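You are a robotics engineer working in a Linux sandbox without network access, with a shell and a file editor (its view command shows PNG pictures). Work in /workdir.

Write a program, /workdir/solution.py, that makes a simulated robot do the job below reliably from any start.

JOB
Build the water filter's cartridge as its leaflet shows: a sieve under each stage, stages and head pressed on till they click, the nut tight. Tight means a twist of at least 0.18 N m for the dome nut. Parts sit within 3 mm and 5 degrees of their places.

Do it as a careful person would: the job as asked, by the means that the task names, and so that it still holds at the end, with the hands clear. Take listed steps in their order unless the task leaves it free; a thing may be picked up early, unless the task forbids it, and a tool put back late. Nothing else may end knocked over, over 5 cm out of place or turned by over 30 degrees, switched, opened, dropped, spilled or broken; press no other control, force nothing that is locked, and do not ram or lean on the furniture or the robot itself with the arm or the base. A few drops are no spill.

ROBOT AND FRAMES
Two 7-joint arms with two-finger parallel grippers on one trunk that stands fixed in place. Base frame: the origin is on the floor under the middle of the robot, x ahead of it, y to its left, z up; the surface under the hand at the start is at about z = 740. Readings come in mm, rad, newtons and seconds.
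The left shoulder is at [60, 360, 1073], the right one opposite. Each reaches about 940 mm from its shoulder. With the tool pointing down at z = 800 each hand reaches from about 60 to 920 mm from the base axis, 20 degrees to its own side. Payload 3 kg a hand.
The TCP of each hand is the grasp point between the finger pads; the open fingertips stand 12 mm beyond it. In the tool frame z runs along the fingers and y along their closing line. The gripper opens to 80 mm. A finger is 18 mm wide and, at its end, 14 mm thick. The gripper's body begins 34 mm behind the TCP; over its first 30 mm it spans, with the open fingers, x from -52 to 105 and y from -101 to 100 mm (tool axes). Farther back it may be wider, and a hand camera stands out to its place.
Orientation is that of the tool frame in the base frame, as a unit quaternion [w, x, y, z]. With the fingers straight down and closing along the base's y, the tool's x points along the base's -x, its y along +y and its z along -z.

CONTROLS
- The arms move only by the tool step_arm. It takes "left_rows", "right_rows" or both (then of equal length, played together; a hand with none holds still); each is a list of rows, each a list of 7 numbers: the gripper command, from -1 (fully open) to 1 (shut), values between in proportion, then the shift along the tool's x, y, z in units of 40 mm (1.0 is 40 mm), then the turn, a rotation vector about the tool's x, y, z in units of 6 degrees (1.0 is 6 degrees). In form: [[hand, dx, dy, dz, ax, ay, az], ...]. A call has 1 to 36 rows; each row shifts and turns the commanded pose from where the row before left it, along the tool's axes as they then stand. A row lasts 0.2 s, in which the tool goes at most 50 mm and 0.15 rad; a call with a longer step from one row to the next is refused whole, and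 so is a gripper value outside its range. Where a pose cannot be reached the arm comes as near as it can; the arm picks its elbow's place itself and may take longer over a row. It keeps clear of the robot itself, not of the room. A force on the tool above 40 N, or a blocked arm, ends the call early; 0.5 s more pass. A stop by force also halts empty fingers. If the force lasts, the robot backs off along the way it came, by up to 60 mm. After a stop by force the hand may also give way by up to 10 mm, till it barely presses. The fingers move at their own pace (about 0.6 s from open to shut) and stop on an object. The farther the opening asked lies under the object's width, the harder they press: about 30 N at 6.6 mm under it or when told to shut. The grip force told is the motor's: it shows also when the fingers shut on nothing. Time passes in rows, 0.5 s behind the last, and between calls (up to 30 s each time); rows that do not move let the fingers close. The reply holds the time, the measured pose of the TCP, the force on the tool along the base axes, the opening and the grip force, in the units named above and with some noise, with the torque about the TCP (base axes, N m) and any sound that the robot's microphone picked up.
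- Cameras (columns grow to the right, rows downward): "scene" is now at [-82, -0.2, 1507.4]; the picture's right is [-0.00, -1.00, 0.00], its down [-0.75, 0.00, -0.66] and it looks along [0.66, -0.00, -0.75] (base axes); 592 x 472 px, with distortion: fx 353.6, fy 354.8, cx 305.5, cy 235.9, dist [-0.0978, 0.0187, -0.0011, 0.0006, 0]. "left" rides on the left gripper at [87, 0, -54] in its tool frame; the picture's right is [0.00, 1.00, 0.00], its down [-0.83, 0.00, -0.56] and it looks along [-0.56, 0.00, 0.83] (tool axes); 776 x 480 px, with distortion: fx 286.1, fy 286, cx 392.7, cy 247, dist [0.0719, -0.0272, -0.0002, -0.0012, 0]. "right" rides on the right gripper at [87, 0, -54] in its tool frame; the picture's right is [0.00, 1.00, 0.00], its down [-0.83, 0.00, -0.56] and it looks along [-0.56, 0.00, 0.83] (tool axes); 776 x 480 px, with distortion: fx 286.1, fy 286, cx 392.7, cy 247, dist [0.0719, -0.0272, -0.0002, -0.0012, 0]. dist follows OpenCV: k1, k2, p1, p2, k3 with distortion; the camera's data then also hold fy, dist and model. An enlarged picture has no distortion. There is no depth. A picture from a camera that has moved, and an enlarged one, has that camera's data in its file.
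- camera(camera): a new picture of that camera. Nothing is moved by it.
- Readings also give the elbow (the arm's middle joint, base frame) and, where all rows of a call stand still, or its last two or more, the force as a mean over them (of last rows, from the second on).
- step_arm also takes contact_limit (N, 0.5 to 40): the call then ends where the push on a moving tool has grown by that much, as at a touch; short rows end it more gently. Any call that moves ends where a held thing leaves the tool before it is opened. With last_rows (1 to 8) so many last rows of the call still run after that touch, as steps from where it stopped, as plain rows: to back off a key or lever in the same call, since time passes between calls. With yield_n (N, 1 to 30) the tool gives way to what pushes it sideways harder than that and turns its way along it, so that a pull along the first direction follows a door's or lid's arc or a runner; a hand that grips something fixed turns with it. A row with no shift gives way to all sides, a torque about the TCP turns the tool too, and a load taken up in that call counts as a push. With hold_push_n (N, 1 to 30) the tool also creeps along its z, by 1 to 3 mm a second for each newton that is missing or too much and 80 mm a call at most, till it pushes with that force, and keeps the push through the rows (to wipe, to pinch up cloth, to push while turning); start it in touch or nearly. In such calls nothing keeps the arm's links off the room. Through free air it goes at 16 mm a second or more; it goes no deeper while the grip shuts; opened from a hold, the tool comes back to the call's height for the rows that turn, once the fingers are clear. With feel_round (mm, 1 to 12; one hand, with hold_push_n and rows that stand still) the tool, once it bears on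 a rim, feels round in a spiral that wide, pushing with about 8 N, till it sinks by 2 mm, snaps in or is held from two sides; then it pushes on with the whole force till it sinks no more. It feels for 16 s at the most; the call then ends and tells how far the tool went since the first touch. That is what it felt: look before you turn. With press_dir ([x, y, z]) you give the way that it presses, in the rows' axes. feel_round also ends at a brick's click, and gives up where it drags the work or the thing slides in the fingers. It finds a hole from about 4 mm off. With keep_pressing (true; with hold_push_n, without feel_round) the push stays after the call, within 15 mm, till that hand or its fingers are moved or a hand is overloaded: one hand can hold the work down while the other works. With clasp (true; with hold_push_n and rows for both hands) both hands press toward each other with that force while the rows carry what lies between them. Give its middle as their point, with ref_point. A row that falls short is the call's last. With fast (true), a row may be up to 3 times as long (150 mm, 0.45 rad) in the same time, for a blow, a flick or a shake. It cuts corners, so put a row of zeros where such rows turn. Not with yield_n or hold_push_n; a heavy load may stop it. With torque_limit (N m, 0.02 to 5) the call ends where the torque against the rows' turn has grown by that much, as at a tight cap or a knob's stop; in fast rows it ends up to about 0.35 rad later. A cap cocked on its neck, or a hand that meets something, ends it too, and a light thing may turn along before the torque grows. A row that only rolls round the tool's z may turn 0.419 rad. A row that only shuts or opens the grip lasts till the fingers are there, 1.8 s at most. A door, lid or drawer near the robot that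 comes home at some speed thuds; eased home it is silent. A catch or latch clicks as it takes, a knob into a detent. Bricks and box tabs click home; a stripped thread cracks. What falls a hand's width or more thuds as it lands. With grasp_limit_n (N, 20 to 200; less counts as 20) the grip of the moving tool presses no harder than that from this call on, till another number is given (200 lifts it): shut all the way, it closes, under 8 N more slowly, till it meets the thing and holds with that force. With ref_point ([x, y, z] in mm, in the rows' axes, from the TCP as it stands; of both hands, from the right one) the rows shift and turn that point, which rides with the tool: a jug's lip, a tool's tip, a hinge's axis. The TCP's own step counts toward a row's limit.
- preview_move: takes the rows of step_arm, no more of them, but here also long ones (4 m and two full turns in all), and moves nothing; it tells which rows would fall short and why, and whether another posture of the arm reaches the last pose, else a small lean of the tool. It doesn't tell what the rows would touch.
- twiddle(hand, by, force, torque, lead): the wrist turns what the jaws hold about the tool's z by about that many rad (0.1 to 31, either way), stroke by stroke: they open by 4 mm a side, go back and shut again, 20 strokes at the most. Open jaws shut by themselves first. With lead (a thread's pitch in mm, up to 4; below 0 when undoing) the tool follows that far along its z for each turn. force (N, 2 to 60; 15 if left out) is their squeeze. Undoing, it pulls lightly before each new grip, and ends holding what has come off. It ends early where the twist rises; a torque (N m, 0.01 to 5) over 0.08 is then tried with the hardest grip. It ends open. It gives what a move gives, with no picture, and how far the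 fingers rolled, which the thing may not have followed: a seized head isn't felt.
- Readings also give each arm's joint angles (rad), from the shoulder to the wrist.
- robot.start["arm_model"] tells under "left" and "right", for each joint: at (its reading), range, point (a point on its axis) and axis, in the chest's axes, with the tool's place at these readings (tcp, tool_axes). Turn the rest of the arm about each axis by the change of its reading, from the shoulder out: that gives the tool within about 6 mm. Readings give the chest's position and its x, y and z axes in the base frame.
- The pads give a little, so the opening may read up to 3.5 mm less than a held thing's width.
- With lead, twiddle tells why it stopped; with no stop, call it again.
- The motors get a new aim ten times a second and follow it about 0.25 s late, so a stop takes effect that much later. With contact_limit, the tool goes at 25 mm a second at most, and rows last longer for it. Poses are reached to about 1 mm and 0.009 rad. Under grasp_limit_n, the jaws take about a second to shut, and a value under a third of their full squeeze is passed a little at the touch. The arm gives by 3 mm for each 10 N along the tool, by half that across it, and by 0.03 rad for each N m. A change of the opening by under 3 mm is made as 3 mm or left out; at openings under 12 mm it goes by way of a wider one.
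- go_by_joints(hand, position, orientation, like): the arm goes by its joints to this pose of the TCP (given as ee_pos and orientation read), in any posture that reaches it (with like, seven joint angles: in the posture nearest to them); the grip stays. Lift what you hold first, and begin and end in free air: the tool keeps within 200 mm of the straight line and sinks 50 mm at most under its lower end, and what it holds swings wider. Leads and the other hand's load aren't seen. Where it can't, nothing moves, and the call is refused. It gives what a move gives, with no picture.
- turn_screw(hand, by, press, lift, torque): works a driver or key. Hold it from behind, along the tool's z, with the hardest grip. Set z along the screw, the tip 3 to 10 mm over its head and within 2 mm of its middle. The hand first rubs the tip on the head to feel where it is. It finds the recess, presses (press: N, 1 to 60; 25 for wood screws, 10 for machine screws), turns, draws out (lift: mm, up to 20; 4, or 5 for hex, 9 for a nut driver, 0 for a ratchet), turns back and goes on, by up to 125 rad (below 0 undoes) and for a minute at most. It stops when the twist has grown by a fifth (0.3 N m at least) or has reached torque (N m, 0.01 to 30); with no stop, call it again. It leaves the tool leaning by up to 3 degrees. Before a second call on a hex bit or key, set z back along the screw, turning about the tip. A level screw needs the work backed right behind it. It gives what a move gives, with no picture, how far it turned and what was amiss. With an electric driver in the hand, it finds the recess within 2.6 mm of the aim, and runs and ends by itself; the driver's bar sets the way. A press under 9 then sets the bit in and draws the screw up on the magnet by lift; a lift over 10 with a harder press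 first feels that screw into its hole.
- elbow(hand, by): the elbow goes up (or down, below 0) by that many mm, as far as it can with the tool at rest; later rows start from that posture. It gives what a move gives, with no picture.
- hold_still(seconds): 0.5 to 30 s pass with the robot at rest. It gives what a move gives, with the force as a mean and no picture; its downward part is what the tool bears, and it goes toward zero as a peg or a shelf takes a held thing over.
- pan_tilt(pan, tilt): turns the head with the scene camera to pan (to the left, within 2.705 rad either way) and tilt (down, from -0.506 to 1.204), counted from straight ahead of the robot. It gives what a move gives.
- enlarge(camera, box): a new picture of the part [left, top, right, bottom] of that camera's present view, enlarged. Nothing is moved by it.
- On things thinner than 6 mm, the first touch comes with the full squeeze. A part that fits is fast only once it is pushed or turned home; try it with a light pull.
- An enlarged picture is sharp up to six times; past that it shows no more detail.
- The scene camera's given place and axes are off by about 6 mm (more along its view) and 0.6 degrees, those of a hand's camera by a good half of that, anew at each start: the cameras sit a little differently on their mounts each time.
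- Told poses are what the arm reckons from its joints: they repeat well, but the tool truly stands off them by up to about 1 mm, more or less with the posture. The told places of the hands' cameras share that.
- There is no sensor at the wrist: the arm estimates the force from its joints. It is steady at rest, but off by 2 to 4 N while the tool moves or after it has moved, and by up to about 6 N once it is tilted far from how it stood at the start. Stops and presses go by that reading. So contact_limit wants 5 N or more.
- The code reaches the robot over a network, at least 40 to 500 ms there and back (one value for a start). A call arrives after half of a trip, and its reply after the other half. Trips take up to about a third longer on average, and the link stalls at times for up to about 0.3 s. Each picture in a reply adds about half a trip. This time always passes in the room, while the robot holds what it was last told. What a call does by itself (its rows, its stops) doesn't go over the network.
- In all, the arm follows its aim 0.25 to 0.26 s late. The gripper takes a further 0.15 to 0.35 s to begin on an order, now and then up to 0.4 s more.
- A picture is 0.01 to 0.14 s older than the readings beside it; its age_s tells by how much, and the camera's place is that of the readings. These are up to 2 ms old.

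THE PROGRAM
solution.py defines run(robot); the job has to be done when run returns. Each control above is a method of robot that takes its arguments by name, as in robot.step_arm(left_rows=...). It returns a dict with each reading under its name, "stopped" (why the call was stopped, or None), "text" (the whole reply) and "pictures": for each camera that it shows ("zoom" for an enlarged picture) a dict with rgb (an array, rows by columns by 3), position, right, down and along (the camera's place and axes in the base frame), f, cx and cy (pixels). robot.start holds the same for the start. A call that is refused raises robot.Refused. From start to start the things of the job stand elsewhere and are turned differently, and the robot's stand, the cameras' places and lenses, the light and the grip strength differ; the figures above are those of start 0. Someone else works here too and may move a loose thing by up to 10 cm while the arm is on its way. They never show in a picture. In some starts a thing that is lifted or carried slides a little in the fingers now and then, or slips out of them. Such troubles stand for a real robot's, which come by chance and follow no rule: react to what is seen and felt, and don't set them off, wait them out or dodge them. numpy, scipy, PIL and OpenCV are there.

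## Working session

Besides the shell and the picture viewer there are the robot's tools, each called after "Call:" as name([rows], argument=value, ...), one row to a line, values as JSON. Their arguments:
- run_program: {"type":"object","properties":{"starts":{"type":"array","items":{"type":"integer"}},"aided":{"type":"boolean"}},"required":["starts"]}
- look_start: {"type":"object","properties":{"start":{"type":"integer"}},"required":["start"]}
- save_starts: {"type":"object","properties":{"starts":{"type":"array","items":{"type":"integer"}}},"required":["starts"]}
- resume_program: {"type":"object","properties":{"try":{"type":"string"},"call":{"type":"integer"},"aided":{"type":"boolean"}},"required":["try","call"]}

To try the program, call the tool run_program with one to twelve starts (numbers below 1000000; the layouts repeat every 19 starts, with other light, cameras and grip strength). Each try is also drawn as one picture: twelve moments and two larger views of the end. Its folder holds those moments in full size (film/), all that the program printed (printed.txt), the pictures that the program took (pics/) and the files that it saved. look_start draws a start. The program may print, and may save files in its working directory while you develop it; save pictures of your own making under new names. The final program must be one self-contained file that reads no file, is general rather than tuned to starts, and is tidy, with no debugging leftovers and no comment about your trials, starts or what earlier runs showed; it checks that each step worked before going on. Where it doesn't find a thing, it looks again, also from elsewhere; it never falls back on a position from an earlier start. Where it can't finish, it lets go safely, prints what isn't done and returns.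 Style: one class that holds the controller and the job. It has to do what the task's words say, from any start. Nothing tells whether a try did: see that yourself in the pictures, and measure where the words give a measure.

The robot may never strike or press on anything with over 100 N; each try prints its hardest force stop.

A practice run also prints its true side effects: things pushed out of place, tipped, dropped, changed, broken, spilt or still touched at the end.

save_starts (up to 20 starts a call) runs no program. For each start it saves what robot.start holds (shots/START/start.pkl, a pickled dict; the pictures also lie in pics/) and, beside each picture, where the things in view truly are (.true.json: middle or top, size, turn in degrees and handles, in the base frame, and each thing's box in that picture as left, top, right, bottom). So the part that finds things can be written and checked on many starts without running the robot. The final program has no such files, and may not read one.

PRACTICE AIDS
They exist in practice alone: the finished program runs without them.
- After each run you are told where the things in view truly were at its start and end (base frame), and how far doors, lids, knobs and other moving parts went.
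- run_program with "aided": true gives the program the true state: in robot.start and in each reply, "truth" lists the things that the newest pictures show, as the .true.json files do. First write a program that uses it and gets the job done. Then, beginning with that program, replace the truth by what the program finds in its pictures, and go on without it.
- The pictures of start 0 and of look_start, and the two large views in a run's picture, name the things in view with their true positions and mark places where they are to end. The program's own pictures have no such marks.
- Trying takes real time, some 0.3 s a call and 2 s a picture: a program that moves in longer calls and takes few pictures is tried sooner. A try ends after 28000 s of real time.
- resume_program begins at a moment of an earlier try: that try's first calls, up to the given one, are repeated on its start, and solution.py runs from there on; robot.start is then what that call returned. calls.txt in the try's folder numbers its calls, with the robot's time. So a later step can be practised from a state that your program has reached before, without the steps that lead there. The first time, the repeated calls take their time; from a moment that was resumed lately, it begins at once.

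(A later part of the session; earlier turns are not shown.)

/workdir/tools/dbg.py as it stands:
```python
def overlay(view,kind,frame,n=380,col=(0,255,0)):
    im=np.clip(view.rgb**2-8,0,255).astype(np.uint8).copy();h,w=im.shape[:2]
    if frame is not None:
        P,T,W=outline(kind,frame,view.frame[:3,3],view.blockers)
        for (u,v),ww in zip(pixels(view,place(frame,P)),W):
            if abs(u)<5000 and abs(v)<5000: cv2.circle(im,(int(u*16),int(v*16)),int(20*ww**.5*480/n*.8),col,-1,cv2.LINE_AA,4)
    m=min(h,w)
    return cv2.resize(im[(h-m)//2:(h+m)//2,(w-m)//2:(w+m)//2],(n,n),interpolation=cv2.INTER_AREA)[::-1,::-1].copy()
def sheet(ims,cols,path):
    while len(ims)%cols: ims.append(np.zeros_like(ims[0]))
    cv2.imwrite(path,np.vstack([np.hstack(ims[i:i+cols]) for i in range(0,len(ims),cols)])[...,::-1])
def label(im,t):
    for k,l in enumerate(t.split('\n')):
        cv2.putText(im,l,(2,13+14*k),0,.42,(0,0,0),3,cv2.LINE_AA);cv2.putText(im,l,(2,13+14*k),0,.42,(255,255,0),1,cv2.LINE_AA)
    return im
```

```bash
cd /workdir && ls && wc -l src/*.py && cat mk.sh && cat /tmp/res.py | head -50
```

```text
__pycache__
dev
mk.sh
pics
runs
shots
solution.py
src
start0
tools
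view
  263 src/a_shapes.py
  129 src/b_fit.py
  252 src/c_find.py
   80 src/d_arm.py
   94 src/e_grips.py
  872 src/f_job.py
 1690 total
#!/bin/bash
# mk.sh dev | final
cd /workdir
if [ "$1" = final ]; then cat src/*.py > solution.py; else cat src/*.py tools/dbg.py dev/wrap.py "${@:2}" > solution.py; fi
python3 -m py_compile solution.py && wc -l solution.py

import base64,zlib
def _restore(robot):
    b=CartridgeBuilder.__new__(CartridgeBuilder); b.robot,b.now=robot,robot.start; _N[0]=314
    b.tried=[]; b.tower_lost=False; b.skip=10; b.stands=[]
    for k,v in _pickle.loads(zlib.decompress(base64.b85decode(b'c%02z30PCd7QQ4w0*F*aq*f~mb!`z96brn$5?X~oT(Qp;LkQkLNFWIaA{rItDbccAT5+q2;0j`~YM<5#Ep>ZRg}P(=aHS#&R<Lg1o7@E@5DPy0(fK}{@6I`Q=A8dObLPyAT3)8xK#XdM<RG1uMmb-q3YII?8d9Lp@-ii~4Aa>wVj`pBU4kV_mDD9NMy`>GRVr~jsq3Vch~;7xnL+BzDIL^@YT~1$h7nH4aB}6plF7;BAR$+0wvZHwME);Oqy7<M8Zty+hLJ0ff(xnRsUu`jq`+Lu6LvN{idB(n(kILs!;mF2tzVkSlS{)iXdS~cYEoxAMHU$)mx{!ZQgxJAVpw_bWYVC>5hFE|rgsijNhL~!TBC}QXkK-|LJ>-<WROB^IVms;A!#4Xgci$5!unMY!#rN~(5n>>R|-5v-Lk4tbu9(A&h{^Vvgj1#pX3aPx_cCq7oTkCvYd;56@3jKZ@(FAE$vhMlifXVXXyBm_JJ1xiC))rlFK4x8Z}8+5jF;M2wT<|j?iKSN%Z`eAnLMD>auRPJL#DoU!HYfu{7ryWO`sMzg6gEd;h0@gEO1AEM6+)<Hqv*!|}TWitDfvE9&jt$j7;f{U@Zm*y#828xN*$#BkcMD5Xr%s$mvFuEDUCf*nrC-|**wc-p;%z<p6HPH|YAiklkGyT1Cg(+i%yQt8u=lR6(CX=quQc#kx34<&Ch?z<xBNZPg-Jj~FpX5#imFQ$F{PCTBMy~}c|YXm)yONPnu69ubAj~KBC|21~Yw<5tjd|ei5OVVhEc;Yze>)pXxZM9Hce}VH+#aXbgyZ(sXulE5f$v2nJ>@w#hNX!d=^621hXjc+|kDXKluO`%wDYm=>syU;NCg$7&H*@#wohi)%o;9Cb>YY*vz55g%>dG$zabw&w=X`SmbWV(llij=koTgX>@UGu$n!hB2^JrPkG!Xmlz=kEe1+ch>XIjIH8ai;yB`T%bgg-)VvcV&t$7W4lXc=b!)~waS)}3bcO*dmO*v5bb8F>?U#(E4`Ex<DZ7cz3df^BRc11>ZMo0T(Uu<|ByjO}5_Xh9CU9zz~r<d7xP6h6jevW+1dGIGe0Z>-0V4UNfX<xFs}a=-=)YcC!18l_U+N{sM?JUZsJF<vo&&(JbX!Gq*mJ!XJh?OqYQHw|Vce#U#@vIt*hwO~ST_Zi@9-PNbh(eeqNE4zJLC;*(mB%29ni>;lyN_6bOG?2whsJy>f0HjlBv#G6p<8#~;Jant2W0|Lxg-S`GSqutmm24iNAqgIx<Oz#b0(?1Tx<|-`lr0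;GFF|$ol+XV0pF$Wr;eGq?z-(~B!h3yCUo(8p#bK9h%EQ3c``pwkz7GJOd*-`jVLr7a(fjX~a0#c^r6xg&yz<$dKwQ~vnf}z0SUnvgsko`}FwvJk79SXkr{>tso|qD=r!s0mCa$YkJoK`7HlBVyZ&QY6te(n{Co}P!L%XUE-&llSwU>@MaZaNzIgOe<X>xqah{nWEU6<m{i(PB4F455Qho{q?40(ej3ud_Lt-o>p5(;6##NQfT#(7`2Vb#x17D6I!q02+B+3=<>Nyb;!fLSibqyAZz4~KvJS?PNZYJl}AQJ2q)=0VSghs?qURs*XN8<I@e1y)OT7pS~{g}=@?wC?P{d|3O{qJhVe{?%iS!d@Xb6rS==!FCB?@1n@lLNN{-`;VRV0tGPT$?&$OSJn+^?AGh!-(=Go!@!O+FabsmS=fvxU|?zi8#@mJD`4b+h1qyL23BAUGpoSRz{(*@i}5@R4J~M46&TteBX6S7cpio}U`!*cz|hRfn`k%2hoKo5)6UA7uwdnY4HH&Qg@?!MGHY~Yb(&$ubDuPRos&BfT-ok9Y80Bm*7}>=_+d+N?rBfw{M{o#SO0~34VH}AoITSTS>i4!)x<8-=s~P&ueu!q(6vig)oSG7QYYF%YO7sI#f?2`-ssFq0IE`r35h`^H&-l+Bz^9hQ5AOu6T7ce+;6p%rg1QDZ!xW9tcSg_)|>mK?()Lw2Rqdtyx~cY$Kzg;o^v?=*zRS<c<J!|=;_n`aP;CD9vv6rH+SS`-wO8hI&F4z$np8SBkX)s=bF|g)LtG!gayT}Wpl5(H1~z*)~YA9HumExZ&gEVak^IMR1OukFS4Vx`+$do_dHH&67E-!%y+gdhk=*Y1V4RR4JKVVsvhyjR)BBMQ!6J2=|%hj0*n6^!WB~ktTo@NK)P#o_J~R*LKSV}-$1*CGD@nDDdv%aA&B?Bm@)6;@F`CWr@%VaZK25U8jq05LrFnD^p1UtcSNi%rD`6jj8SMvpObWG9sQez*0XIMU4KU#ZN=s9PHBcjf`TW13=iMz2O9G8-Vyh*z`Kk*5L-Vq62=KMWe<>EVoAlka!U~?F>BPGfA1VvbiLB1G06{hi|+N?kbWY#_iOJ3jY#jqo}YS8?8?=@jnL|f?DW^v9eIf6{doR9-@0{f@cWOKX7;=l0SCC2KK!UpE!@<L@4hO?9V9*)y}u6WZHq1Wk6%$Zc-U`o@h{rW_`#n2qHkZ107FV9?@0e49Lma^cKn9)9#2h~mK9iUvSMu!I1+T{R*BIq-IGTV>&k0EY)9PEX{6eHPuD6w8kd)tI{-%ZO_qJAs)FZ6_4zP}cO81TM~4nB3BvpQQZFzh;)jhX-Wla?z&o#e$I{t;P&;Vj<Ta8yn0Awp<ec{hnLTZ-4DWqqo>eeZRR!<@-oV61{%zymEDUY9=xg+b<4EGrQ(OvFETgA*^rWbu)D1Q90%>cX1<-??jw5?D0Xekh?>l@hy)v8X>G%s%A&yL53G9qgTdOl`_vD`Niwl?vb5)ne*5p-znRVSiow@rO*g59Fn$=&Z@t6i@-4lf5oI4TW<t`zhGO6hL;}0f7-ClpakIO<l&N@DVvtA5K*N;3u6}`75fSZHnfz{m`ZP$H}j<+d7+jLiWc^u=V>#H6Q!(oy6(NTxvtDv)EkK?1CT!Vz+I6W4GXUY^`p^Ff}KbpIWa2N+L-xC{>BZ48emMW2<c6Y$x?cQ_2xkUjY!+W=n6ka_LUj;TB#M9fxKGD00d!kPh@x=R0tP_1(CwzbjI$JBXX_tp1m$^U4tlb-~z=WI6mpYuk4W8_6xU{bF8n~0;=JLD6QhayW#Kjl6_dv?PUg|pTd9choVdveNvtW9-{7CrlVErE>Dvv$7rU6Gl#<$~sx&cbZ=k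)XHe+M4=gk$MDx@~7EU3&0TQZ+gt4sxhGvWG)!v@4I$SJ}TuCSe>jkxAo?fHArRpd!TtVC^eXI)$73K*wB=$F3X|R8jjKl$~(Stt_|+X9>1NOnM4osCZ@#d6I`O57jx;AKVXzi_%ZoHvSIWPDft!D?bk3WPAOekm%nAB&}WQSuC`^69e+Eeh2F}B`@ipcN6|M<Wf=GaR_&BNmwumVG(}z^pCz-`=My|yB97r{0_=C?(Ba1Cl(8;%F&2J<WkZHqpO^HX6d&Zkv4`6k8YRTW-;mZ=P^lOSegLSX9+NE2I>bDWB3*UHg|9_rvKCzn>!NqLB7~#w_>bfwl9XeBYDWney&R~hKYSKM-2VhB0URV>V4eC7sI|_dNjXQFE9XNKqEvcR)vy2n`ksL%>E3G*Z-98=i5%eN7LiHWU-$5MS<WDd}>JR>>oo9`PU)c<d+hIGTu^|9ui{7s3))%EFtLIP<u8%B`sUc5{|VO&+n|L0dr&4Iv$&I;MI_?NZ6KyGvkoedo`f#<_DSD611K+xlLPQh2f_czFaB}lS@&q@VP?Mb%vp9HZmXcf8K~Je@1~P^a|ve1r9eefb&=6T8nn)+Ap5}I4J6a>LwI@y5DgKyZ;MVBZtK&vR2`JZDSrq=?j}sjP^Sd-N!5k{(J4tbIF!-@%V|(nlkH`9~$@rBPYB!mie&Y*j5w?F42jwq*9A@bC0?s8>dg=I|dJ{2J4sQIwV!?1N&o3f*w8o1=y#IxoZ=?5`T~t8z;)%3oRDCSAFMh4d`37di;X2&2YSj=aucz8vWa`QA#B#!*6_~Pq-z;bFgI-&uuwkBV>wDbXZHo^Q0tODgG5v(D_YI+!mkH8oKPMFWi}AgwRVpyQ9VHlHWDGm+JC4NfB{vLs)07Hei76Y_B9U!a=}Kn|0^s!xi7tiABeY6ssagRLLR9MP>MnCkuZAlq4pE;4(*PCp4E#8jI%Q6V^l*Dz4sXj*-J(==GZM8~T`At!$Im&8)VP$i?xFYK<X4I?!~N_M1)&?ihOqU3WjY$!S%)?bTVS#fs1lg_<&bT>DM$D5$?rI5W}1JEh(B>TDKBm2#Oz+M#Gu){EP3eMg}^tB0(rbegW+_UbxI#HtXbqC>%^j9>5u#`6fNIJAR|eq=bS$klIPv|1{bccjs?*1Unyp~}dP3J=QYq_!GO)m?I>QjIQ$`|0|6XH$LM_Ogqsh|&Dbs;+<Tu<QEt^ZQ^zPq)z82W23+WVv0B&sM{4_K|B3%u2?8z8#?3Q(Ff6oqr(sIrTnRK7B;D@s|_9&^hnV=%!w%-?-t-#6pi$aGH$r+BZH7e*6Qlf6!P1q@y+#W%l}is;(YJH?VhGyD-{r2s*xCa)xnT)?dIE;d2J5tSZ^MOpF-pB$3M`5o-E>sF}NvF)sfD9tGP*'))).items(): setattr(b,k,_pickle.loads(v))
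    b.skip=len(b.tower)+1; _B[0]=b; _K[0]=b.skip
    return b
def _run(robot): _restore(robot).build()
```

```bash
cd /workdir && cat src/f_job.py | head -620
```

```text
# ---------------------------------------------------------------- the job

class CartridgeBuilder:
    """Drives the robot through the job. A step that goes wrong raises RuntimeError and is tried anew."""

    def __init__(self, robot):
        self.robot, self.now = robot, robot.start
        self.arms = {hand: arm_from(robot.start, hand) for hand in HANDS}
        self.aim = {hand: self.tool(hand) for hand in HANDS}
        self.opening = dict.fromkeys(HANDS, 80)
        self.held = dict.fromkeys(HANDS)
        self.mount = {hand: np.eye(4) for hand in HANDS}
        self.cameras = {}
        self.rest = {}
        for hand, arm in self.arms.items():
            camera = as_view(robot.start["pictures"][hand], np.eye(4))
            self.cameras[hand] = Record(at=np.linalg.inv(self.tool(hand)) @ camera.told, f=camera.f,
                                        cx=camera.cx, cy=camera.cy, size=np.array(camera.rgb.shape[1::-1]))
            home, easy = pose([400, arm.side * 450, 1100], DOWN), np.array([0, 0, 0, 2, 0, 1.1, 0])
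            self.rest[hand] = Record(tool=home, joints=follow(arm, easy, path([forward(arm, easy)[0], home], 40, .2))[-1])
        self.table = self.board = None
        self.leaflets, self.stands, self.tower, self.loose = [], [], [], []
        self.tower_lost = True
        self.tried = []
        self.clicks = 0

    # ------------------------------------------------------------ controls

    def call(self, control, **arguments):
        reply = getattr(self.robot, control)(**arguments)
        if "left_ee_pos" in reply:
            self.now = reply
        self.clicks += str(reply.get("heard")).count("snap")
        return reply

    def tool(self, hand):
        w, x, y, z = self.now[hand + "_orientation"]
        return pose(self.now[hand + "_ee_pos"], Rotation.from_quat([x, y, z, w]).as_matrix())

    def joints(self, hand):
        return np.array(self.now[hand + "_joint angles"], float)

    def width(self, hand):
        return self.now[hand + "_grip_width"]

    def move(self, hand, *stops, stride=40, bend=.14, **limits):
        """Takes the tool along straight lines. Tells whether something stopped it on the way."""
        poses = [self.aim[hand]] + path([self.aim[hand], *stops], stride, bend)
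        units = np.r_[[40] * 3, [np.radians(6)] * 3]
        rows = [[1 - self.opening[hand] / 40, *(step_between(a, b) / units).tolist()] for a, b in zip(poses, poses[1:])]
        for first in range(0, len(rows), 36):
            stopped = self.call("step_arm", **{hand + "_rows": rows[first:first + 36]}, **limits)["stopped"]
            tool, self.aim[hand] = self.tool(hand), poses[min(first + 36, len(rows))]
            lag = step_between(tool, self.aim[hand])
            if stopped and "row's line" in stopped:
                way = unit((poses[-1] - poses[0])[:3, 3])
                self.aim[hand] = pose(way * (way @ (tool - self.aim[hand])[:3, 3])) @ self.aim[hand]
                return True
            if stopped or np.linalg.norm(lag[:3]) > 30 or np.linalg.norm(lag[3:]) > .1:
                self.aim[hand] = tool
                return True
        return False

    def holds(self, hand):
        return bool(self.held[hand]) and self.width(hand) > 2

    def glide(self, hand, *stops, **options):
        """A move that has to arrive, with what the hand holds."""
        stopped = self.move(hand, *stops, **options)
        if self.held[hand] and not self.holds(hand):
            raise RuntimeError(f"the {self.held[hand].kind} left the hand")
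        if stopped and np.linalg.norm((self.tool(hand) - stops[-1])[:3, 3]) > 3:
            raise RuntimeError(f"the {hand} arm was stopped on its way")

    def settle(self, hand, goal, **options):
        """Goes to a pose and takes up what the arm is off by sideways."""
        self.glide(hand, goal, **options)
        for _ in range(4):
            miss = (goal - self.tool(hand))[:3, 3] * (1, 1, 0)
            if np.linalg.norm(miss) < .45:
                return
            self.glide(hand, pose(.8 * miss) @ self.aim[hand])

    def grip(self, hand, opening):
        self.opening[hand] = opening
        self.move(hand, self.aim[hand])

    def let_go(self, hand, opening):
        self.held[hand] = None
        self.grip(hand, opening)

    # ------------------------------------------------------------ the room, and ways through it

    def ground(self):
        return [(((-2000, -2000, -200), (2000, 2000, 0)), pose(TABLE * Z))] + [self.board] * bool(self.board)

    def floor(self, points):
        """The height of the table or the board under points."""
        if not self.board:
            return np.full(len(points), BOARD)
        box, frame = self.board
        return np.where(distance(box, local(frame, points) * (1, 1, 0)) <= 0, BOARD, TABLE)

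    def on_tower(self, part):
        return np.linalg.norm((part.frame - self.tower[0].frame)[:2, 3]) < 55

    def support(self, part):
        """The height of what a part lies on, as a function like floor."""
        lowest = place(part.frame, shape(part.kind).hull)[:, 2].min()
        return (lambda points: lowest) if self.on_tower(part) else self.floor

    def things(self, without=()):
        return [(part.kind, part.frame) for part in self.tower + self.loose if all(part is not p for p in without)]

    def forget(self, part):
        self.loose = [other for other in self.loose if other is not part]

    def hand_solids(self, hand):
        return [(box, self.tool(hand)) for box in fingers(self.width(hand)) + HAND_BODY]

    def arm_solids(self, hand):
        balls = zip(LINK_RADII, map(pose, links(self.arms[hand], self.joints(hand))))
        return self.hand_solids(hand) + list(balls)

    def room(self, hand, poses, opening, track=None, touched=(), load=None, spare=0):
        """At each pose: how much room is left round the hand, its load and, with a track, the arm.
        The hand may come right up to the touched parts; from other things it keeps spare mm more."""
        points, keep = hand_points(round(opening))
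        if load:
            hull = place(load.frame, shape(load.kind).hull)
            points, keep = np.vstack([points, hull]), np.r_[keep, np.full(len(hull), 4)]
        points, bare = np.array([place(tool, points) for tool in poses]), 0 * keep
        others = self.things(touched) + self.leaflets
        if track:
            points = np.hstack([points, [links(self.arms[hand], joints) for joints in track]])
            keep, bare = (np.r_[room, np.add(LINK_RADII, 8)] for room in (keep, bare))
            others += self.arm_solids(OTHER[hand])
        return np.min([clearance(self.ground(), points, keep), clearance(others, points, keep + spare),
                       clearance([(part.kind, part.frame) for part in touched], points, bare)], 0)

    def bearing(self, hand, point):
        return heading_of(point[:3] - self.arms[hand].points[0])

    def neutral(self, hand, point):
        """The tool pointing down at a point, with the wrist in the middle of its range."""
        return pose(point, turn(Z, self.bearing(hand, point) - 30 * self.arms[hand].side) @ DOWN)

    def works(self, hand, stops, opening, joints=None, **how):
        """The joint angles on the way from stop to stop, for an arm that has come to the first from its
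        rest or with these angles; None where it cannot go that way."""
        if self.room(hand, stops[:2], opening, **how).min() < 0:
            return None
        if joints is None:
            start = self.rest[hand]
            middle = self.neutral(hand, (start.tool[:3, 3] + stops[0][:3, 3]) / 2)
            track = follow(self.arms[hand], start.joints, path([start.tool, middle, stops[0]], 90, .3))
            if not track:
                return None
            joints = track[-1]
        poses = stops[:1] + path(stops, 15, .3)
        track = follow(self.arms[hand], joints, poses)
        return track if track and self.room(hand, poses, opening, track, **how).min() >= 0 else None

    def ways(self, hand, goal, joints):
        """Lists of stops that lead to a goal with about these joint angles, the shortest first."""
        start, now, chance = self.tool(hand), self.joints(hand), np.random.default_rng(0)
        top = max(start[2, 3], goal[2, 3])
        ways = [[goal]] + [[raised(end, top + more - end[2, 3]) for end in (start, goal)] + [goal] for more in (0, 70)]
        swing = [forward(self.arms[hand], now + share * (joints - now))[0] for share in (1 / 3, 2 / 3)]
        for size in np.linspace(20, 220, 120):
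            first, last = (raised(backed(end, chance.uniform(0, 60)), chance.uniform(0, size)) for end in (start, goal))
            shifts = size * chance.normal((-.2, 0, .4), .4) + size * chance.normal(0, .2, (2, 3))
            ways.append([first, *(pose(shift) @ stop for shift, stop in zip(shifts, swing)), last, goal])
        return ways[:3] + sorted(ways[3:], key=lambda way: len(path([start] + way, 30, .2)))

    def travel(self, hand, choices, opening=None, **how):
        """Goes by a clear way to the first stop of one of the choices, such that its other stops can
        follow. Gives that choice."""
        arm, start, load = self.arms[hand], self.tool(hand), self.held[hand]
        opening = self.width(hand) if opening is None else opening
        ends = ((stops, track) for stops in choices if (track := self.works(hand, stops, opening, **how)))
        for stops, (joints, *_) in islice(ends, 6):
            for spare, way in product((12, 0), self.ways(hand, stops[0], joints)):
                poses = [start] + path([start] + way, 25, .2)
                track = follow(arm, self.joints(hand), poses)
                if not track or not self.works(hand, stops, opening, track[-1], **how):
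                    continue
                room = self.room(hand, poses, opening, track, load=load, spare=spare)
                if room.min() >= min(0, room[0] - .5, room[-1] - .5):
                    self.opening[hand] = self.opening[hand] if load else opening
                    self.glide(hand, *np.repeat(way, 2, axis=0)[:-1], stride=30 if load else 45)
                    return stops
        raise RuntimeError(f"there is no clear way for the {hand} arm")

    def at_rest(self, hand):
        return np.linalg.norm((self.tool(hand) - self.rest[hand].tool)[:3, 3]) < 15

    def park(self, hand):
        rest = self.rest[hand]
        if not self.at_rest(hand):
            self.travel(hand, [[rest.tool]])
        if abs(self.joints(hand) - rest.joints).max() > .15:
            self.call("go_by_joints", hand=hand, position=rest.tool[:3, 3].tolist(), orientation=[0, 0, 1, 0],
                      like=rest.joints.tolist())
            self.aim[hand] = self.tool(hand)

    # ------------------------------------------------------------ looking

    def look(self, hand, point=None, reach=0, without=()):
        """A picture of all that the hand's camera sees, or of what lies within reach of a point."""
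        camera = self.cameras[hand]
        camera.frame = self.tool(hand) @ camera.at @ self.mount[hand]
        middle, half = camera.size / 2, camera.size / 2
        if point is not None:
            rim = pixels(camera, point + surface(int(reach)))
            half = half * np.clip(np.max(np.ptp(rim, axis=0) / camera.size), 1 / 6, 1)
            middle = np.clip((rim.min(0) + rim.max(0)) / 2, half, camera.size - half)
        box = np.r_[middle - half, middle + half].round().astype(int).tolist()
        view = as_view(self.call("enlarge", camera=hand, box=box)["pictures"]["zoom"], self.mount[hand])
        view.hand, view.blockers = hand, self.hand_solids(hand)[:6]
        cover(view, view.blockers + self.leaflets + self.things(without))
        return view

    def overview(self, without):
        """A wide picture from each hand."""
        views = [self.look(hand, without=without) for hand in HANDS]
        for view in views:
            cover(view, self.arm_solids(OTHER[view.hand]) + self.hand_solids(view.hand)[:7])
        return views

    def lookouts(self, without):
        """Overviews of the table from one place after another."""
        middle = self.board[1][1, 3] if self.board else -30
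        for x, y, lean in ((600, 240, 20), (690, 170, 20), (480, 330, 15), (640, 400, 5)):
            for hand, arm in self.arms.items():
                spots = [np.array([x - back, middle + arm.side * (y + back), 1150]) for back in range(0, 150, 20)]
                self.travel(hand, ([pose(spot, turn(Y, lean) @ DOWN)] for spot in spots), 80)
            yield self.overview(without)

    def map_table(self, views):
        self.table = find_table(views)
        self.board = find_board(views, self.table)
        self.leaflets = [find_leaflet(views, self.board, side) for side in (1, -1)]
        for view in views:
            cover(view, self.leaflets)

    def find_tower(self):
        """Finds the cage with what is built on it. Gives each hand's picture of it from afar."""
        for views in self.lookouts(self.tower + self.loose):
            self.map_table(views)
            for _ in range(3):
                _, point, wide = strongest_spot(views, self.table, "purple", 35)
                cage = recognise(self.look(wide.hand, point, 105, self.tower + self.loose), "cage", point, self.floor)
                foot = cage.frame[:3, 3] * (1, 1, 0) + BOARD * Z
                self.tower = self.tower or [Record(kind="cage", frame=pose(foot))]
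                self.shift_tower(foot - self.tower[0].frame[:3, 3])
                if cage.mark > FAIR * .7 and self.fit_tower(wide.hand):
                    return {hand: self.look(hand, foot + 50 * Z, 85, self.tower) for hand in HANDS}
                cover(wide, [(45, pose(point))])
        raise RuntimeError("the cage is not in sight")

    def calibrate(self, hand, far_view):
        """Learns how the hand's camera really sits, from pictures of the cage in all parts of its view."""
        top, views = place(self.tower[0].frame, 55 * Z), [far_view]
        bearing = self.bearing(hand, top)
        for heading, seen_at in ((-70, (20, -80, 135)), (0, (0, 0, 105)), (70, (20, 80, 135))):
            rotations = [turn(Z, bearing) @ turn(Y, lean) @ turn(Z, heading) @ DOWN for lean in (0, -15, -30, -45)]
            self.travel(hand, ([pose(top, rotation) @ pose(np.negative(seen_at))] for rotation in rotations), 80)
            views.append(self.look(hand, top, 78, self.tower))
        error, cage, share = fit_mount(views, pose(top * (1, 1, 0) + BOARD * Z))
        if share < .5:
            raise RuntimeError(f"the {hand} camera's pictures of the cage do not agree")
        self.mount[hand], self.tower[0].frame = error, cage

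    def missing(self):
        kinds = ["cage"] + ORDER
        for part in self.tower + self.loose:
            kinds.remove(part.kind)
        return kinds

    def hunt(self, views, colour, size, kinds):
        """Enlarges one patch of a colour after another, till the missing parts of these kinds are found."""
< truncated lines 285-351 >
...  guesses = [tool @ pose([x, 0, z], turn(Y, swung)) @ centred for swung in (0, -14, 14, -30, 30, -48, 48)
                   for z in (0, 5, -5, 10) for x in (0, -5, 5)]

        def belief(frame):
            return np.exp(-.5 * (max(abs(local(tool, frame[:3, 3])[1]) - 1.5, 0) / 2) ** 2)

        squashes = (.89, .93, 1) if part.kind == "seal" else (1,)  # rubber gives along the picture's width
        views = [Record(**dict(vars(view), frame=view.frame @ np.diag([squash, 1, 1, 1]))) for squash in squashes]
        finds = [(view, confirm(view, part.kind, guesses, "X", belief)) for view in views]
        view, found = max(finds, key=lambda find: find[1].mark - .01 * abs((find[1].frame - expected)[2, 3]))
        if found.mark < .35:
            raise RuntimeError(f"the {part.kind} does not show in the hand")
        part.frame = np.linalg.inv(tool) @ levelled(view, found, expected[:3, 2])

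    def shift_tower(self, shift):
        for part in self.tower:
            part.frame = pose(shift) @ part.frame

    def fit_tower(self, hand):
        """Measures where the cartridge stands, by its topmost parts. Tells whether they showed there."""
        top = [part for part in self.tower if part.kind not in ("sieve", "seal", "nut")][-2:]
        middle = place(top[-1].frame, shape(top[-1].kind).middle + 10 * Z)
        view = self.look(hand, middle, shape(top[-1].kind).reach + 14, self.tower)
        if self.held[hand]:
            view.blockers.append((self.held[hand].kind, self.load_pose(hand)))
        finds = []
        for start in [0 * X] + [3 * turn(Z, heading) @ X for heading in range(0, 360, 60)]:
            shift, share = fit_stack(view, [(part.kind, pose(start) @ part.frame) for part in top])
            finds.append((share, start + shift))
        share, shift = max(finds, key=lambda find: find[0])
        self.tower_lost = share < .5
        if not self.tower_lost:
            self.shift_tower(shift)
        return not self.tower_lost

    def see_tower(self, hand):
        if not self.fit_tower(hand):
            raise RuntimeError("the cartridge is not where it was")

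    # ------------------------------------------------------------ choosing a grip

    def fitted(self, kind):
        return next(part for part in self.tower if part.kind == kind)

    def seat(self, kind):
        """The pose in which a part is to end, and how high above it the part begins to go in or on."""
        if kind in ON_STUD:
            return pose(self.fitted("head").frame[:3, 3] + ON_STUD[kind] * Z), shape("head").height - ON_STUD[kind]
        below = [part for part in self.tower if part.kind != "sieve"][-1]
        depth = 14.8 if kind == "sieve" else 10.3
        return pose(below.frame[:3, 3] + (shape(below.kind).height - depth) * Z), depth

    def headings(self, hand, point, in_hand):
        """The upright attitudes of a held part, those first that leave the wrist most at ease."""
        closing = heading_of(in_hand[1, :3]) - 90
        return [turn(Z, self.bearing(hand, point) + offset - closing) for offset in EASY_FIRST]

    def fittings(self, hand, kind, in_hand):
        """Ways onto the cartridge: the tool's poses high over the place, at the mouth and at the end."""
        seat, depth = self.seat(kind)
        for rotation in self.headings(hand, seat[:3, 3], in_hand):
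            tool = pose(seat[:3, 3], rotation) @ np.linalg.inv(in_hand)
            if kind != "nut":
                yield [raised(tool, depth + 45), raised(tool, depth), raised(tool, 20 if kind == "seal" else 1)]
            else:
                half_turn = [tool @ pose(rotation=turn(Z, degrees)) for degrees in (-90, 0, 90, 100)]
                yield [raised(half_turn[0], depth + 45)] + [raised(stop, 1) for stop in half_turn]

    def spots(self, part):
        """Free and level places within reach of both hands."""
        x, y = np.mgrid[420:600:30, -210:211:30].reshape(2, -1)
        points = np.stack([x, y + self.tower[0].frame[1, 3] / 2, 0 * x], 1)
        points[:, 2] = self.floor(points)
        rims = points[:, None] + ring(50, 0, 20)[0]
        level = np.ptp(self.floor(rims.reshape(-1, 3)).reshape(len(points), -1), axis=1) == 0
        inside = [cv2.pointPolygonTest(self.table, tuple(point[:2]), True) for point in points]
        free = np.minimum(clearance(self.things([part]) + self.stands, points[:, None] + 15 * Z), inside).clip(0, 110)
        merit = free + points[:, 2] - .1 * np.linalg.norm(points - part.frame[:3, 3], axis=1)
        return [points[i] for i in np.argsort(-merit) if level[i] and free[i] > 55][:3]

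    def set_downs(self, hand, kind, in_hand, opening, spots, tilt):
        """Ways to set a held part down with so much tilt left: the tool's poses over the place, at the
        place, and drawn back."""
        model, (points, keep) = shape(kind), hand_points(round(opening))
        lean = heading_of(in_hand[[2, 0], 2] * (-1, 1))
        for spot in spots:
            for tool in self.attitudes_at(hand, spot, [lean - np.copysign(tilt, lean)], EASY_FIRST[::3]):
                tool = pose(spot - place(tool @ in_hand, model.middle)) @ tool
                part_low = place(tool @ in_hand, model.hull)[:, 2].min() - spot[2]
                lift = max(-part_low, spot[2] + np.max(keep + .5 - place(tool, points)[:, 2]))
                if part_low + lift < 8:
                    tool = raised(tool, lift)
                    yield [raised(tool, 40), tool, backed(tool, 45)]

    def options(self, part, grips):
        """The ways for either hand to take a part by one of these grips, the handiest first."""
        frame, options = squared(part.kind, part.frame), []
        for grip in grips:
            tool = tool_on(frame, grip, self.floor)
            for hand in HANDS if tool is not None else ():
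                apart = [step_between(old.tool, tool) for old in self.tried if old.hand == hand]
                if any(np.linalg.norm(step[:3]) < 10 and np.linalg.norm(step[3:]) < .2 for step in apart):
                    continue
                twist = abs(wrapped(heading_of(tool[:3, 1]) - 90 - self.bearing(hand, frame[:3, 3])))
                far = sum(np.linalg.norm(at[:3, 3] - self.arms[hand].points[0]) for at in (frame, self.tower[0].frame))
                cost = angle(tool[:3, 2], -Z) / 2 + abs(grip.lean) + twist / 8 + far / 10 + 40 * abs(tool[2, 1])
                cost += 60 * sum(np.linalg.norm(step[3:]) < .7 for step in apart)
                options.append(Record(hand=hand, grip=grip, tool=tool, cost=cost, in_hand=np.linalg.inv(tool) @ frame))
        return sorted(options, key=lambda option: option.cost)

    def plan(self, part, resorts=RESORTS):
        """The hand and the grip for a part, by the first of the resorts that serves; None if none does."""
        spots, touched = self.spots(part), [part] + self.tower * int(self.on_tower(part))
        placeable = {}

        def can_place(option, tilt):
            hand, grip = option.hand, option.grip
            key = hand, *option.in_hand[:3, 2].round(1), round(grip.width), tilt
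            if key not in placeable:
                ways = (self.fittings(hand, part.kind, option.in_hand) if tilt is None else
                        self.set_downs(hand, part.kind, option.in_hand, grip.width + 10, spots, tilt))
                near = [part] + self.tower * (tilt is None)
                placeable[key] = any(self.works(hand, way, grip.width + 6, touched=near) for way in ways)
            return placeable[key]

        for grips, play, spare, tilts in resorts:
            options = self.options(part, grips(part.kind, squared(part.kind, part.frame), play))
            reachable = {}
            for tilt, (i, option) in product(tilts, enumerate(options)):
                if tilt is None and not option.grip.final:
                    continue
                if i not in reachable:
                    reachable[i] = self.works(option.hand, fetching(option.tool), option.grip.opening,
                                              touched=touched, spare=spare)
                if reachable[i] and can_place(option, tilt):
                    option.tilt, option.how = tilt, dict(touched=touched, spare=min(spare, 0))
                    return option
        return None

    # ------------------------------------------------------------ handling

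    def pick(self, part, resorts=RESORTS):
        """Takes a loose part and lifts it. Gives the plan that it was taken by."""
        for _ in range(4):
            plan = self.plan(part, resorts)
            if not plan:
                self.forget(part)
                raise RuntimeError(f"no hand can take the {part.kind}")
            self.tried.append(plan)
            hand, grip, planned = plan.hand, plan.grip, squared(part.kind, part.frame)
            self.park(OTHER[hand])
            self.travel(hand, [fetching(plan.tool)], grip.opening, **plan.how)
            self.inspect(hand, part)
            frame = alike(part.kind, part.frame, planned)
            tool = tool_on(frame, grip, self.floor)
            shift = np.linalg.norm(frame[:3, 3] - planned[:3, 3])
            if shift > 8 or unlike(part.kind, frame, planned) > 10:
                self.tried.pop()
            elif tool is not None and self.works(hand, fetching(tool), grip.opening, self.joints(hand), **plan.how):
                break
        else:
            raise RuntimeError(f"the {part.kind} does not lie still")
        self.glide(hand, backed(tool, 35))
        self.glide(hand, tool, stride=5, contact_limit=9)
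        self.grip(hand, 0)
        if not grip.least < self.width(hand) < grip.width + 3:
            raise RuntimeError(f"the fingers did not close on the {part.kind}")
        self.forget(part)
        self.held[hand] = Record(kind=part.kind, frame=np.linalg.inv(self.tool(hand)) @ frame, width=self.width(hand))
        self.glide(hand, raised(self.aim[hand], 8), raised(self.aim[hand], 50), stride=12)
        self.tried.pop()
        return plan

    def set_down(self, hand):
        """Stands the held part on a free place, as upright as the hand allows."""
        part = self.held[hand]
        opening = min(part.width + 14, 80)
        spots = self.spots(Record(frame=self.tool(hand)))
        ways = (way for tilt in range(0, 181, 5)
                for way in self.set_downs(hand, part.kind, part.frame, opening - 4, spots, tilt))
        _, place_at, _ = self.travel(hand, ways, opening - 4)
        self.move(hand, place_at, stride=5, contact_limit=7)
        frame = self.load_pose(hand)
        self.let_go(hand, opening)
        self.glide(hand, backed(self.aim[hand], 60), stride=15)
        part.frame = pose(frame[:3, 3], swing(frame[:3, 2], Z) @ frame[:3, :3])
        self.loose.append(part)
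        self.inspect(hand, part)

    def next_part(self, kind):
        """Of the loose parts of a kind that are easy to take, the one nearest to the cartridge."""
        parts = sorted((part for part in self.loose if part.kind == kind),
                       key=lambda part: np.linalg.norm((part.frame - self.tower[0].frame)[:2, 3]))
        if not parts:
            raise RuntimeError(f"the {kind} is not in sight")
        return next((part for part in parts if self.plan(part, EASY)), parts[0])

    def fetch(self, kind):
        """Gets a part into a hand that can take it onto the cartridge. Gives that hand."""
        for _ in range(5):
            self.drop_gone(self.overview(self.loose))
            if self.missing():
                self.survey([kind])
            plan = self.pick(self.next_part(kind))
            if plan.tilt is None:
                return plan.hand
            self.set_down(plan.hand)
            self.park(plan.hand)
        raise RuntimeError(f"the {kind} does not stand up")

    def load_pose(self, hand):
        return self.tool(hand) @ self.held[hand].frame

    def sink(self, hand, depth, force, stride=2):
        """Goes straight down by depth mm, or till the push has grown by force."""
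        self.move(hand, raised(self.aim[hand], -depth), stride=stride, contact_limit=force)

    def line_up(self, hand):
        """Brings the held part upright and just over the mouth of its place. Gives the place."""
        part = self.held[hand]
        for _ in range(2):
            self.travel(hand, self.fittings(hand, part.kind, part.frame), touched=self.tower)
            if part.kind == "nut":
                self.hold_head(OTHER[hand])
            self.see_tower(hand)
            self.see_load(hand)
            if angle(self.load_pose(hand)[:3, 2], Z) < 6:
                break
        (seat, depth), now = self.seat(part.kind), self.load_pose(hand)
        goal = pose(seat[:3, 3] + (depth + 2.5) * Z, swing(now[:3, 2], Z) @ now[:3, :3]) @ np.linalg.inv(part.frame)
        self.glide(hand, raised(goal, 12), stride=15)
        self.settle(hand, goal, stride=3, contact_limit=7)
        return seat

    def above(self, hand, seat):
        """How high the held part still is above its place."""
        return self.load_pose(hand)[2, 3] - seat[2, 3]

    def enter(self, hand, force, down_to, within):
        """Lowers the held part toward a height over its place, till it meets a force. It has to get
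        within so many mm of the place. Gives the place."""
        for _ in range(3):
            seat, over = self.line_up(hand), self.aim[hand]
            self.sink(hand, self.above(hand, seat) - down_to, force)
            if self.holds(hand) and self.above(hand, seat) < within:
                return seat
            self.glide(hand, raised(over, 20), stride=10)
        raise RuntimeError(f"the {self.held[hand].kind} does not go in")

    def is_seated(self, hand, kind):
        """Looks whether a part sits in its place."""
        model, (seat, _) = shape(kind), self.seat(kind)
        view = self.look(hand, place(seat, model.middle), model.reach + 12, self.tower)
        view.blockers += [(part.kind, part.frame) for part in self.tower if part.kind != kind][-1:]
        found = confirm(view, kind, [seat] + [pose(2 * way) @ seat for way in (X, -X, Y, -Y)])
        frame = levelled(view, found)
        miss = frame[:3, 3] - seat[:3, 3]
        return found.mark > .35 and max(np.hypot(*miss[:2]), abs(miss[2])) < 2.8 and angle(frame[:3, 2], Z) < 4.5

    def nearer_hand(self):
        """Leaves the cartridge to the hand that is nearer to it. Gives that hand."""
        hand = min(HANDS, key=lambda hand: np.linalg.norm(self.tower[0].frame[:3, 3] - self.arms[hand].points[0]))
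        self.park(OTHER[hand])
        return hand

    def attitudes_at(self, hand, point, leans, offsets):
        """Poses of the tool at a point: leaned by so much, and turned by so much to the hand's own side."""
        bearing, side = self.bearing(hand, point), self.arms[hand].side
        return (pose(point, turn(Z, bearing + side * offset) @ turn(Y, lean) @ DOWN)
                for lean in leans for offset in offsets)
```

```bash
cd /workdir && sed -n 283,353p src/f_job.py
```

```text
    def hunt(self, views, colour, size, kinds):
        """Enlarges one patch of a colour after another, till the missing parts of these kinds are found."""
        misses = 0
        while misses < 5 and (wanted := [kind for kind in kinds if kind in self.missing()]):
            amount, point, wide = strongest_spot(views, self.table, colour, size)
            if amount < .04:
                return
            view, finds = self.look(wide.hand, point, max(shape(kind).reach for kind in wanted) + 25), []
            seen = colours_at(view, window(view, point, 40, 2).points)
            for kind in sorted(wanted, key=lambda kind: -seen[STAGES.get(kind, "white")].sum()):
                finds.append(recognise(view, kind, point, self.floor))
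                if finds[-1].mark > SURE:
                    break
            best = max(finds, key=lambda find: find.mark)
            if best.mark > FAIR:
                self.loose.append(best)
                for view in views:
                    cover(view, [(best.kind, best.frame)], 3)
            else:
                misses += 1
                cover(wide, [(int(size + 14), pose(point))])

    def drop_gone(self, views):
        """Forgets the loose parts that are no longer where they were."""
        for part in self.loose:
            seeing = [view for view in views if shows(view, place(part.frame, shape(part.kind).middle))]
            if seeing and max(likeness(view, part.kind, part.frame) for view in seeing) < .35:
                self.forget(part)

    def survey(self, needed):
        """Finds the parts that are missing, from further places till the needed ones are among them."""
        for views in self.lookouts(self.loose):
            self.drop_gone(views)
            for view in views:
                cover(view, self.things(), 3)
            self.hunt(views, "purple", 15, [*STAGES, "head"])
            self.hunt(views, "blue", 9, ["seal"])
            self.hunt(views, "white", 12, ["sieve", "dome"])
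            self.hunt(views, "white", 7, ["nut"])
            if all(needed.count(kind) <= sum(part.kind == kind for part in self.loose) for kind in needed):
                break
        for hand in HANDS:
            self.park(hand)

    def inspect(self, hand, part):
        """Measures a loose part from close by till it shows twice in one place, or else forgets it."""
        model = shape(part.kind)
        for _ in range(5):
            middle = place(part.frame, model.middle)
            view = self.look(hand, middle, model.reach + 14, [part] + self.tower)
            found = recognise(view, part.kind, middle, self.support(part), 14, [part.frame])
            if found.mark < FAIR:
                break
            part.frame = levelled(view, found)
            if np.linalg.norm(place(part.frame, model.middle) - middle) < 4:
                return
        self.forget(part)
        raise RuntimeError(f"the {part.kind} is not where it was")

    def see_load(self, hand):
        """Measures how the part sits in the fingers, where it may have slid or swung."""
        part, tool = self.held[hand], self.tool(hand)
        model, expected = shape(part.kind), tool @ part.frame
        view = self.look(hand, place(expected, model.middle), model.reach + 12)
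        view.known[:] = 0
        cover(view, view.blockers)
        axis = unit(part.frame[:3, 2] * (1, 0, 1))
        centred = pose(part.frame[:3, 3] * (1, 0, 1), np.stack([np.cross(Y, axis), Y, axis], 1))
        guesses = [tool @ pose([x, 0, z], turn(Y, swung)) @ centred for swung in (0, -14, 14, -30, 30, -48, 48)
                   for z in (0, 5, -5, 10) for x in (0, -5, 5)]
```

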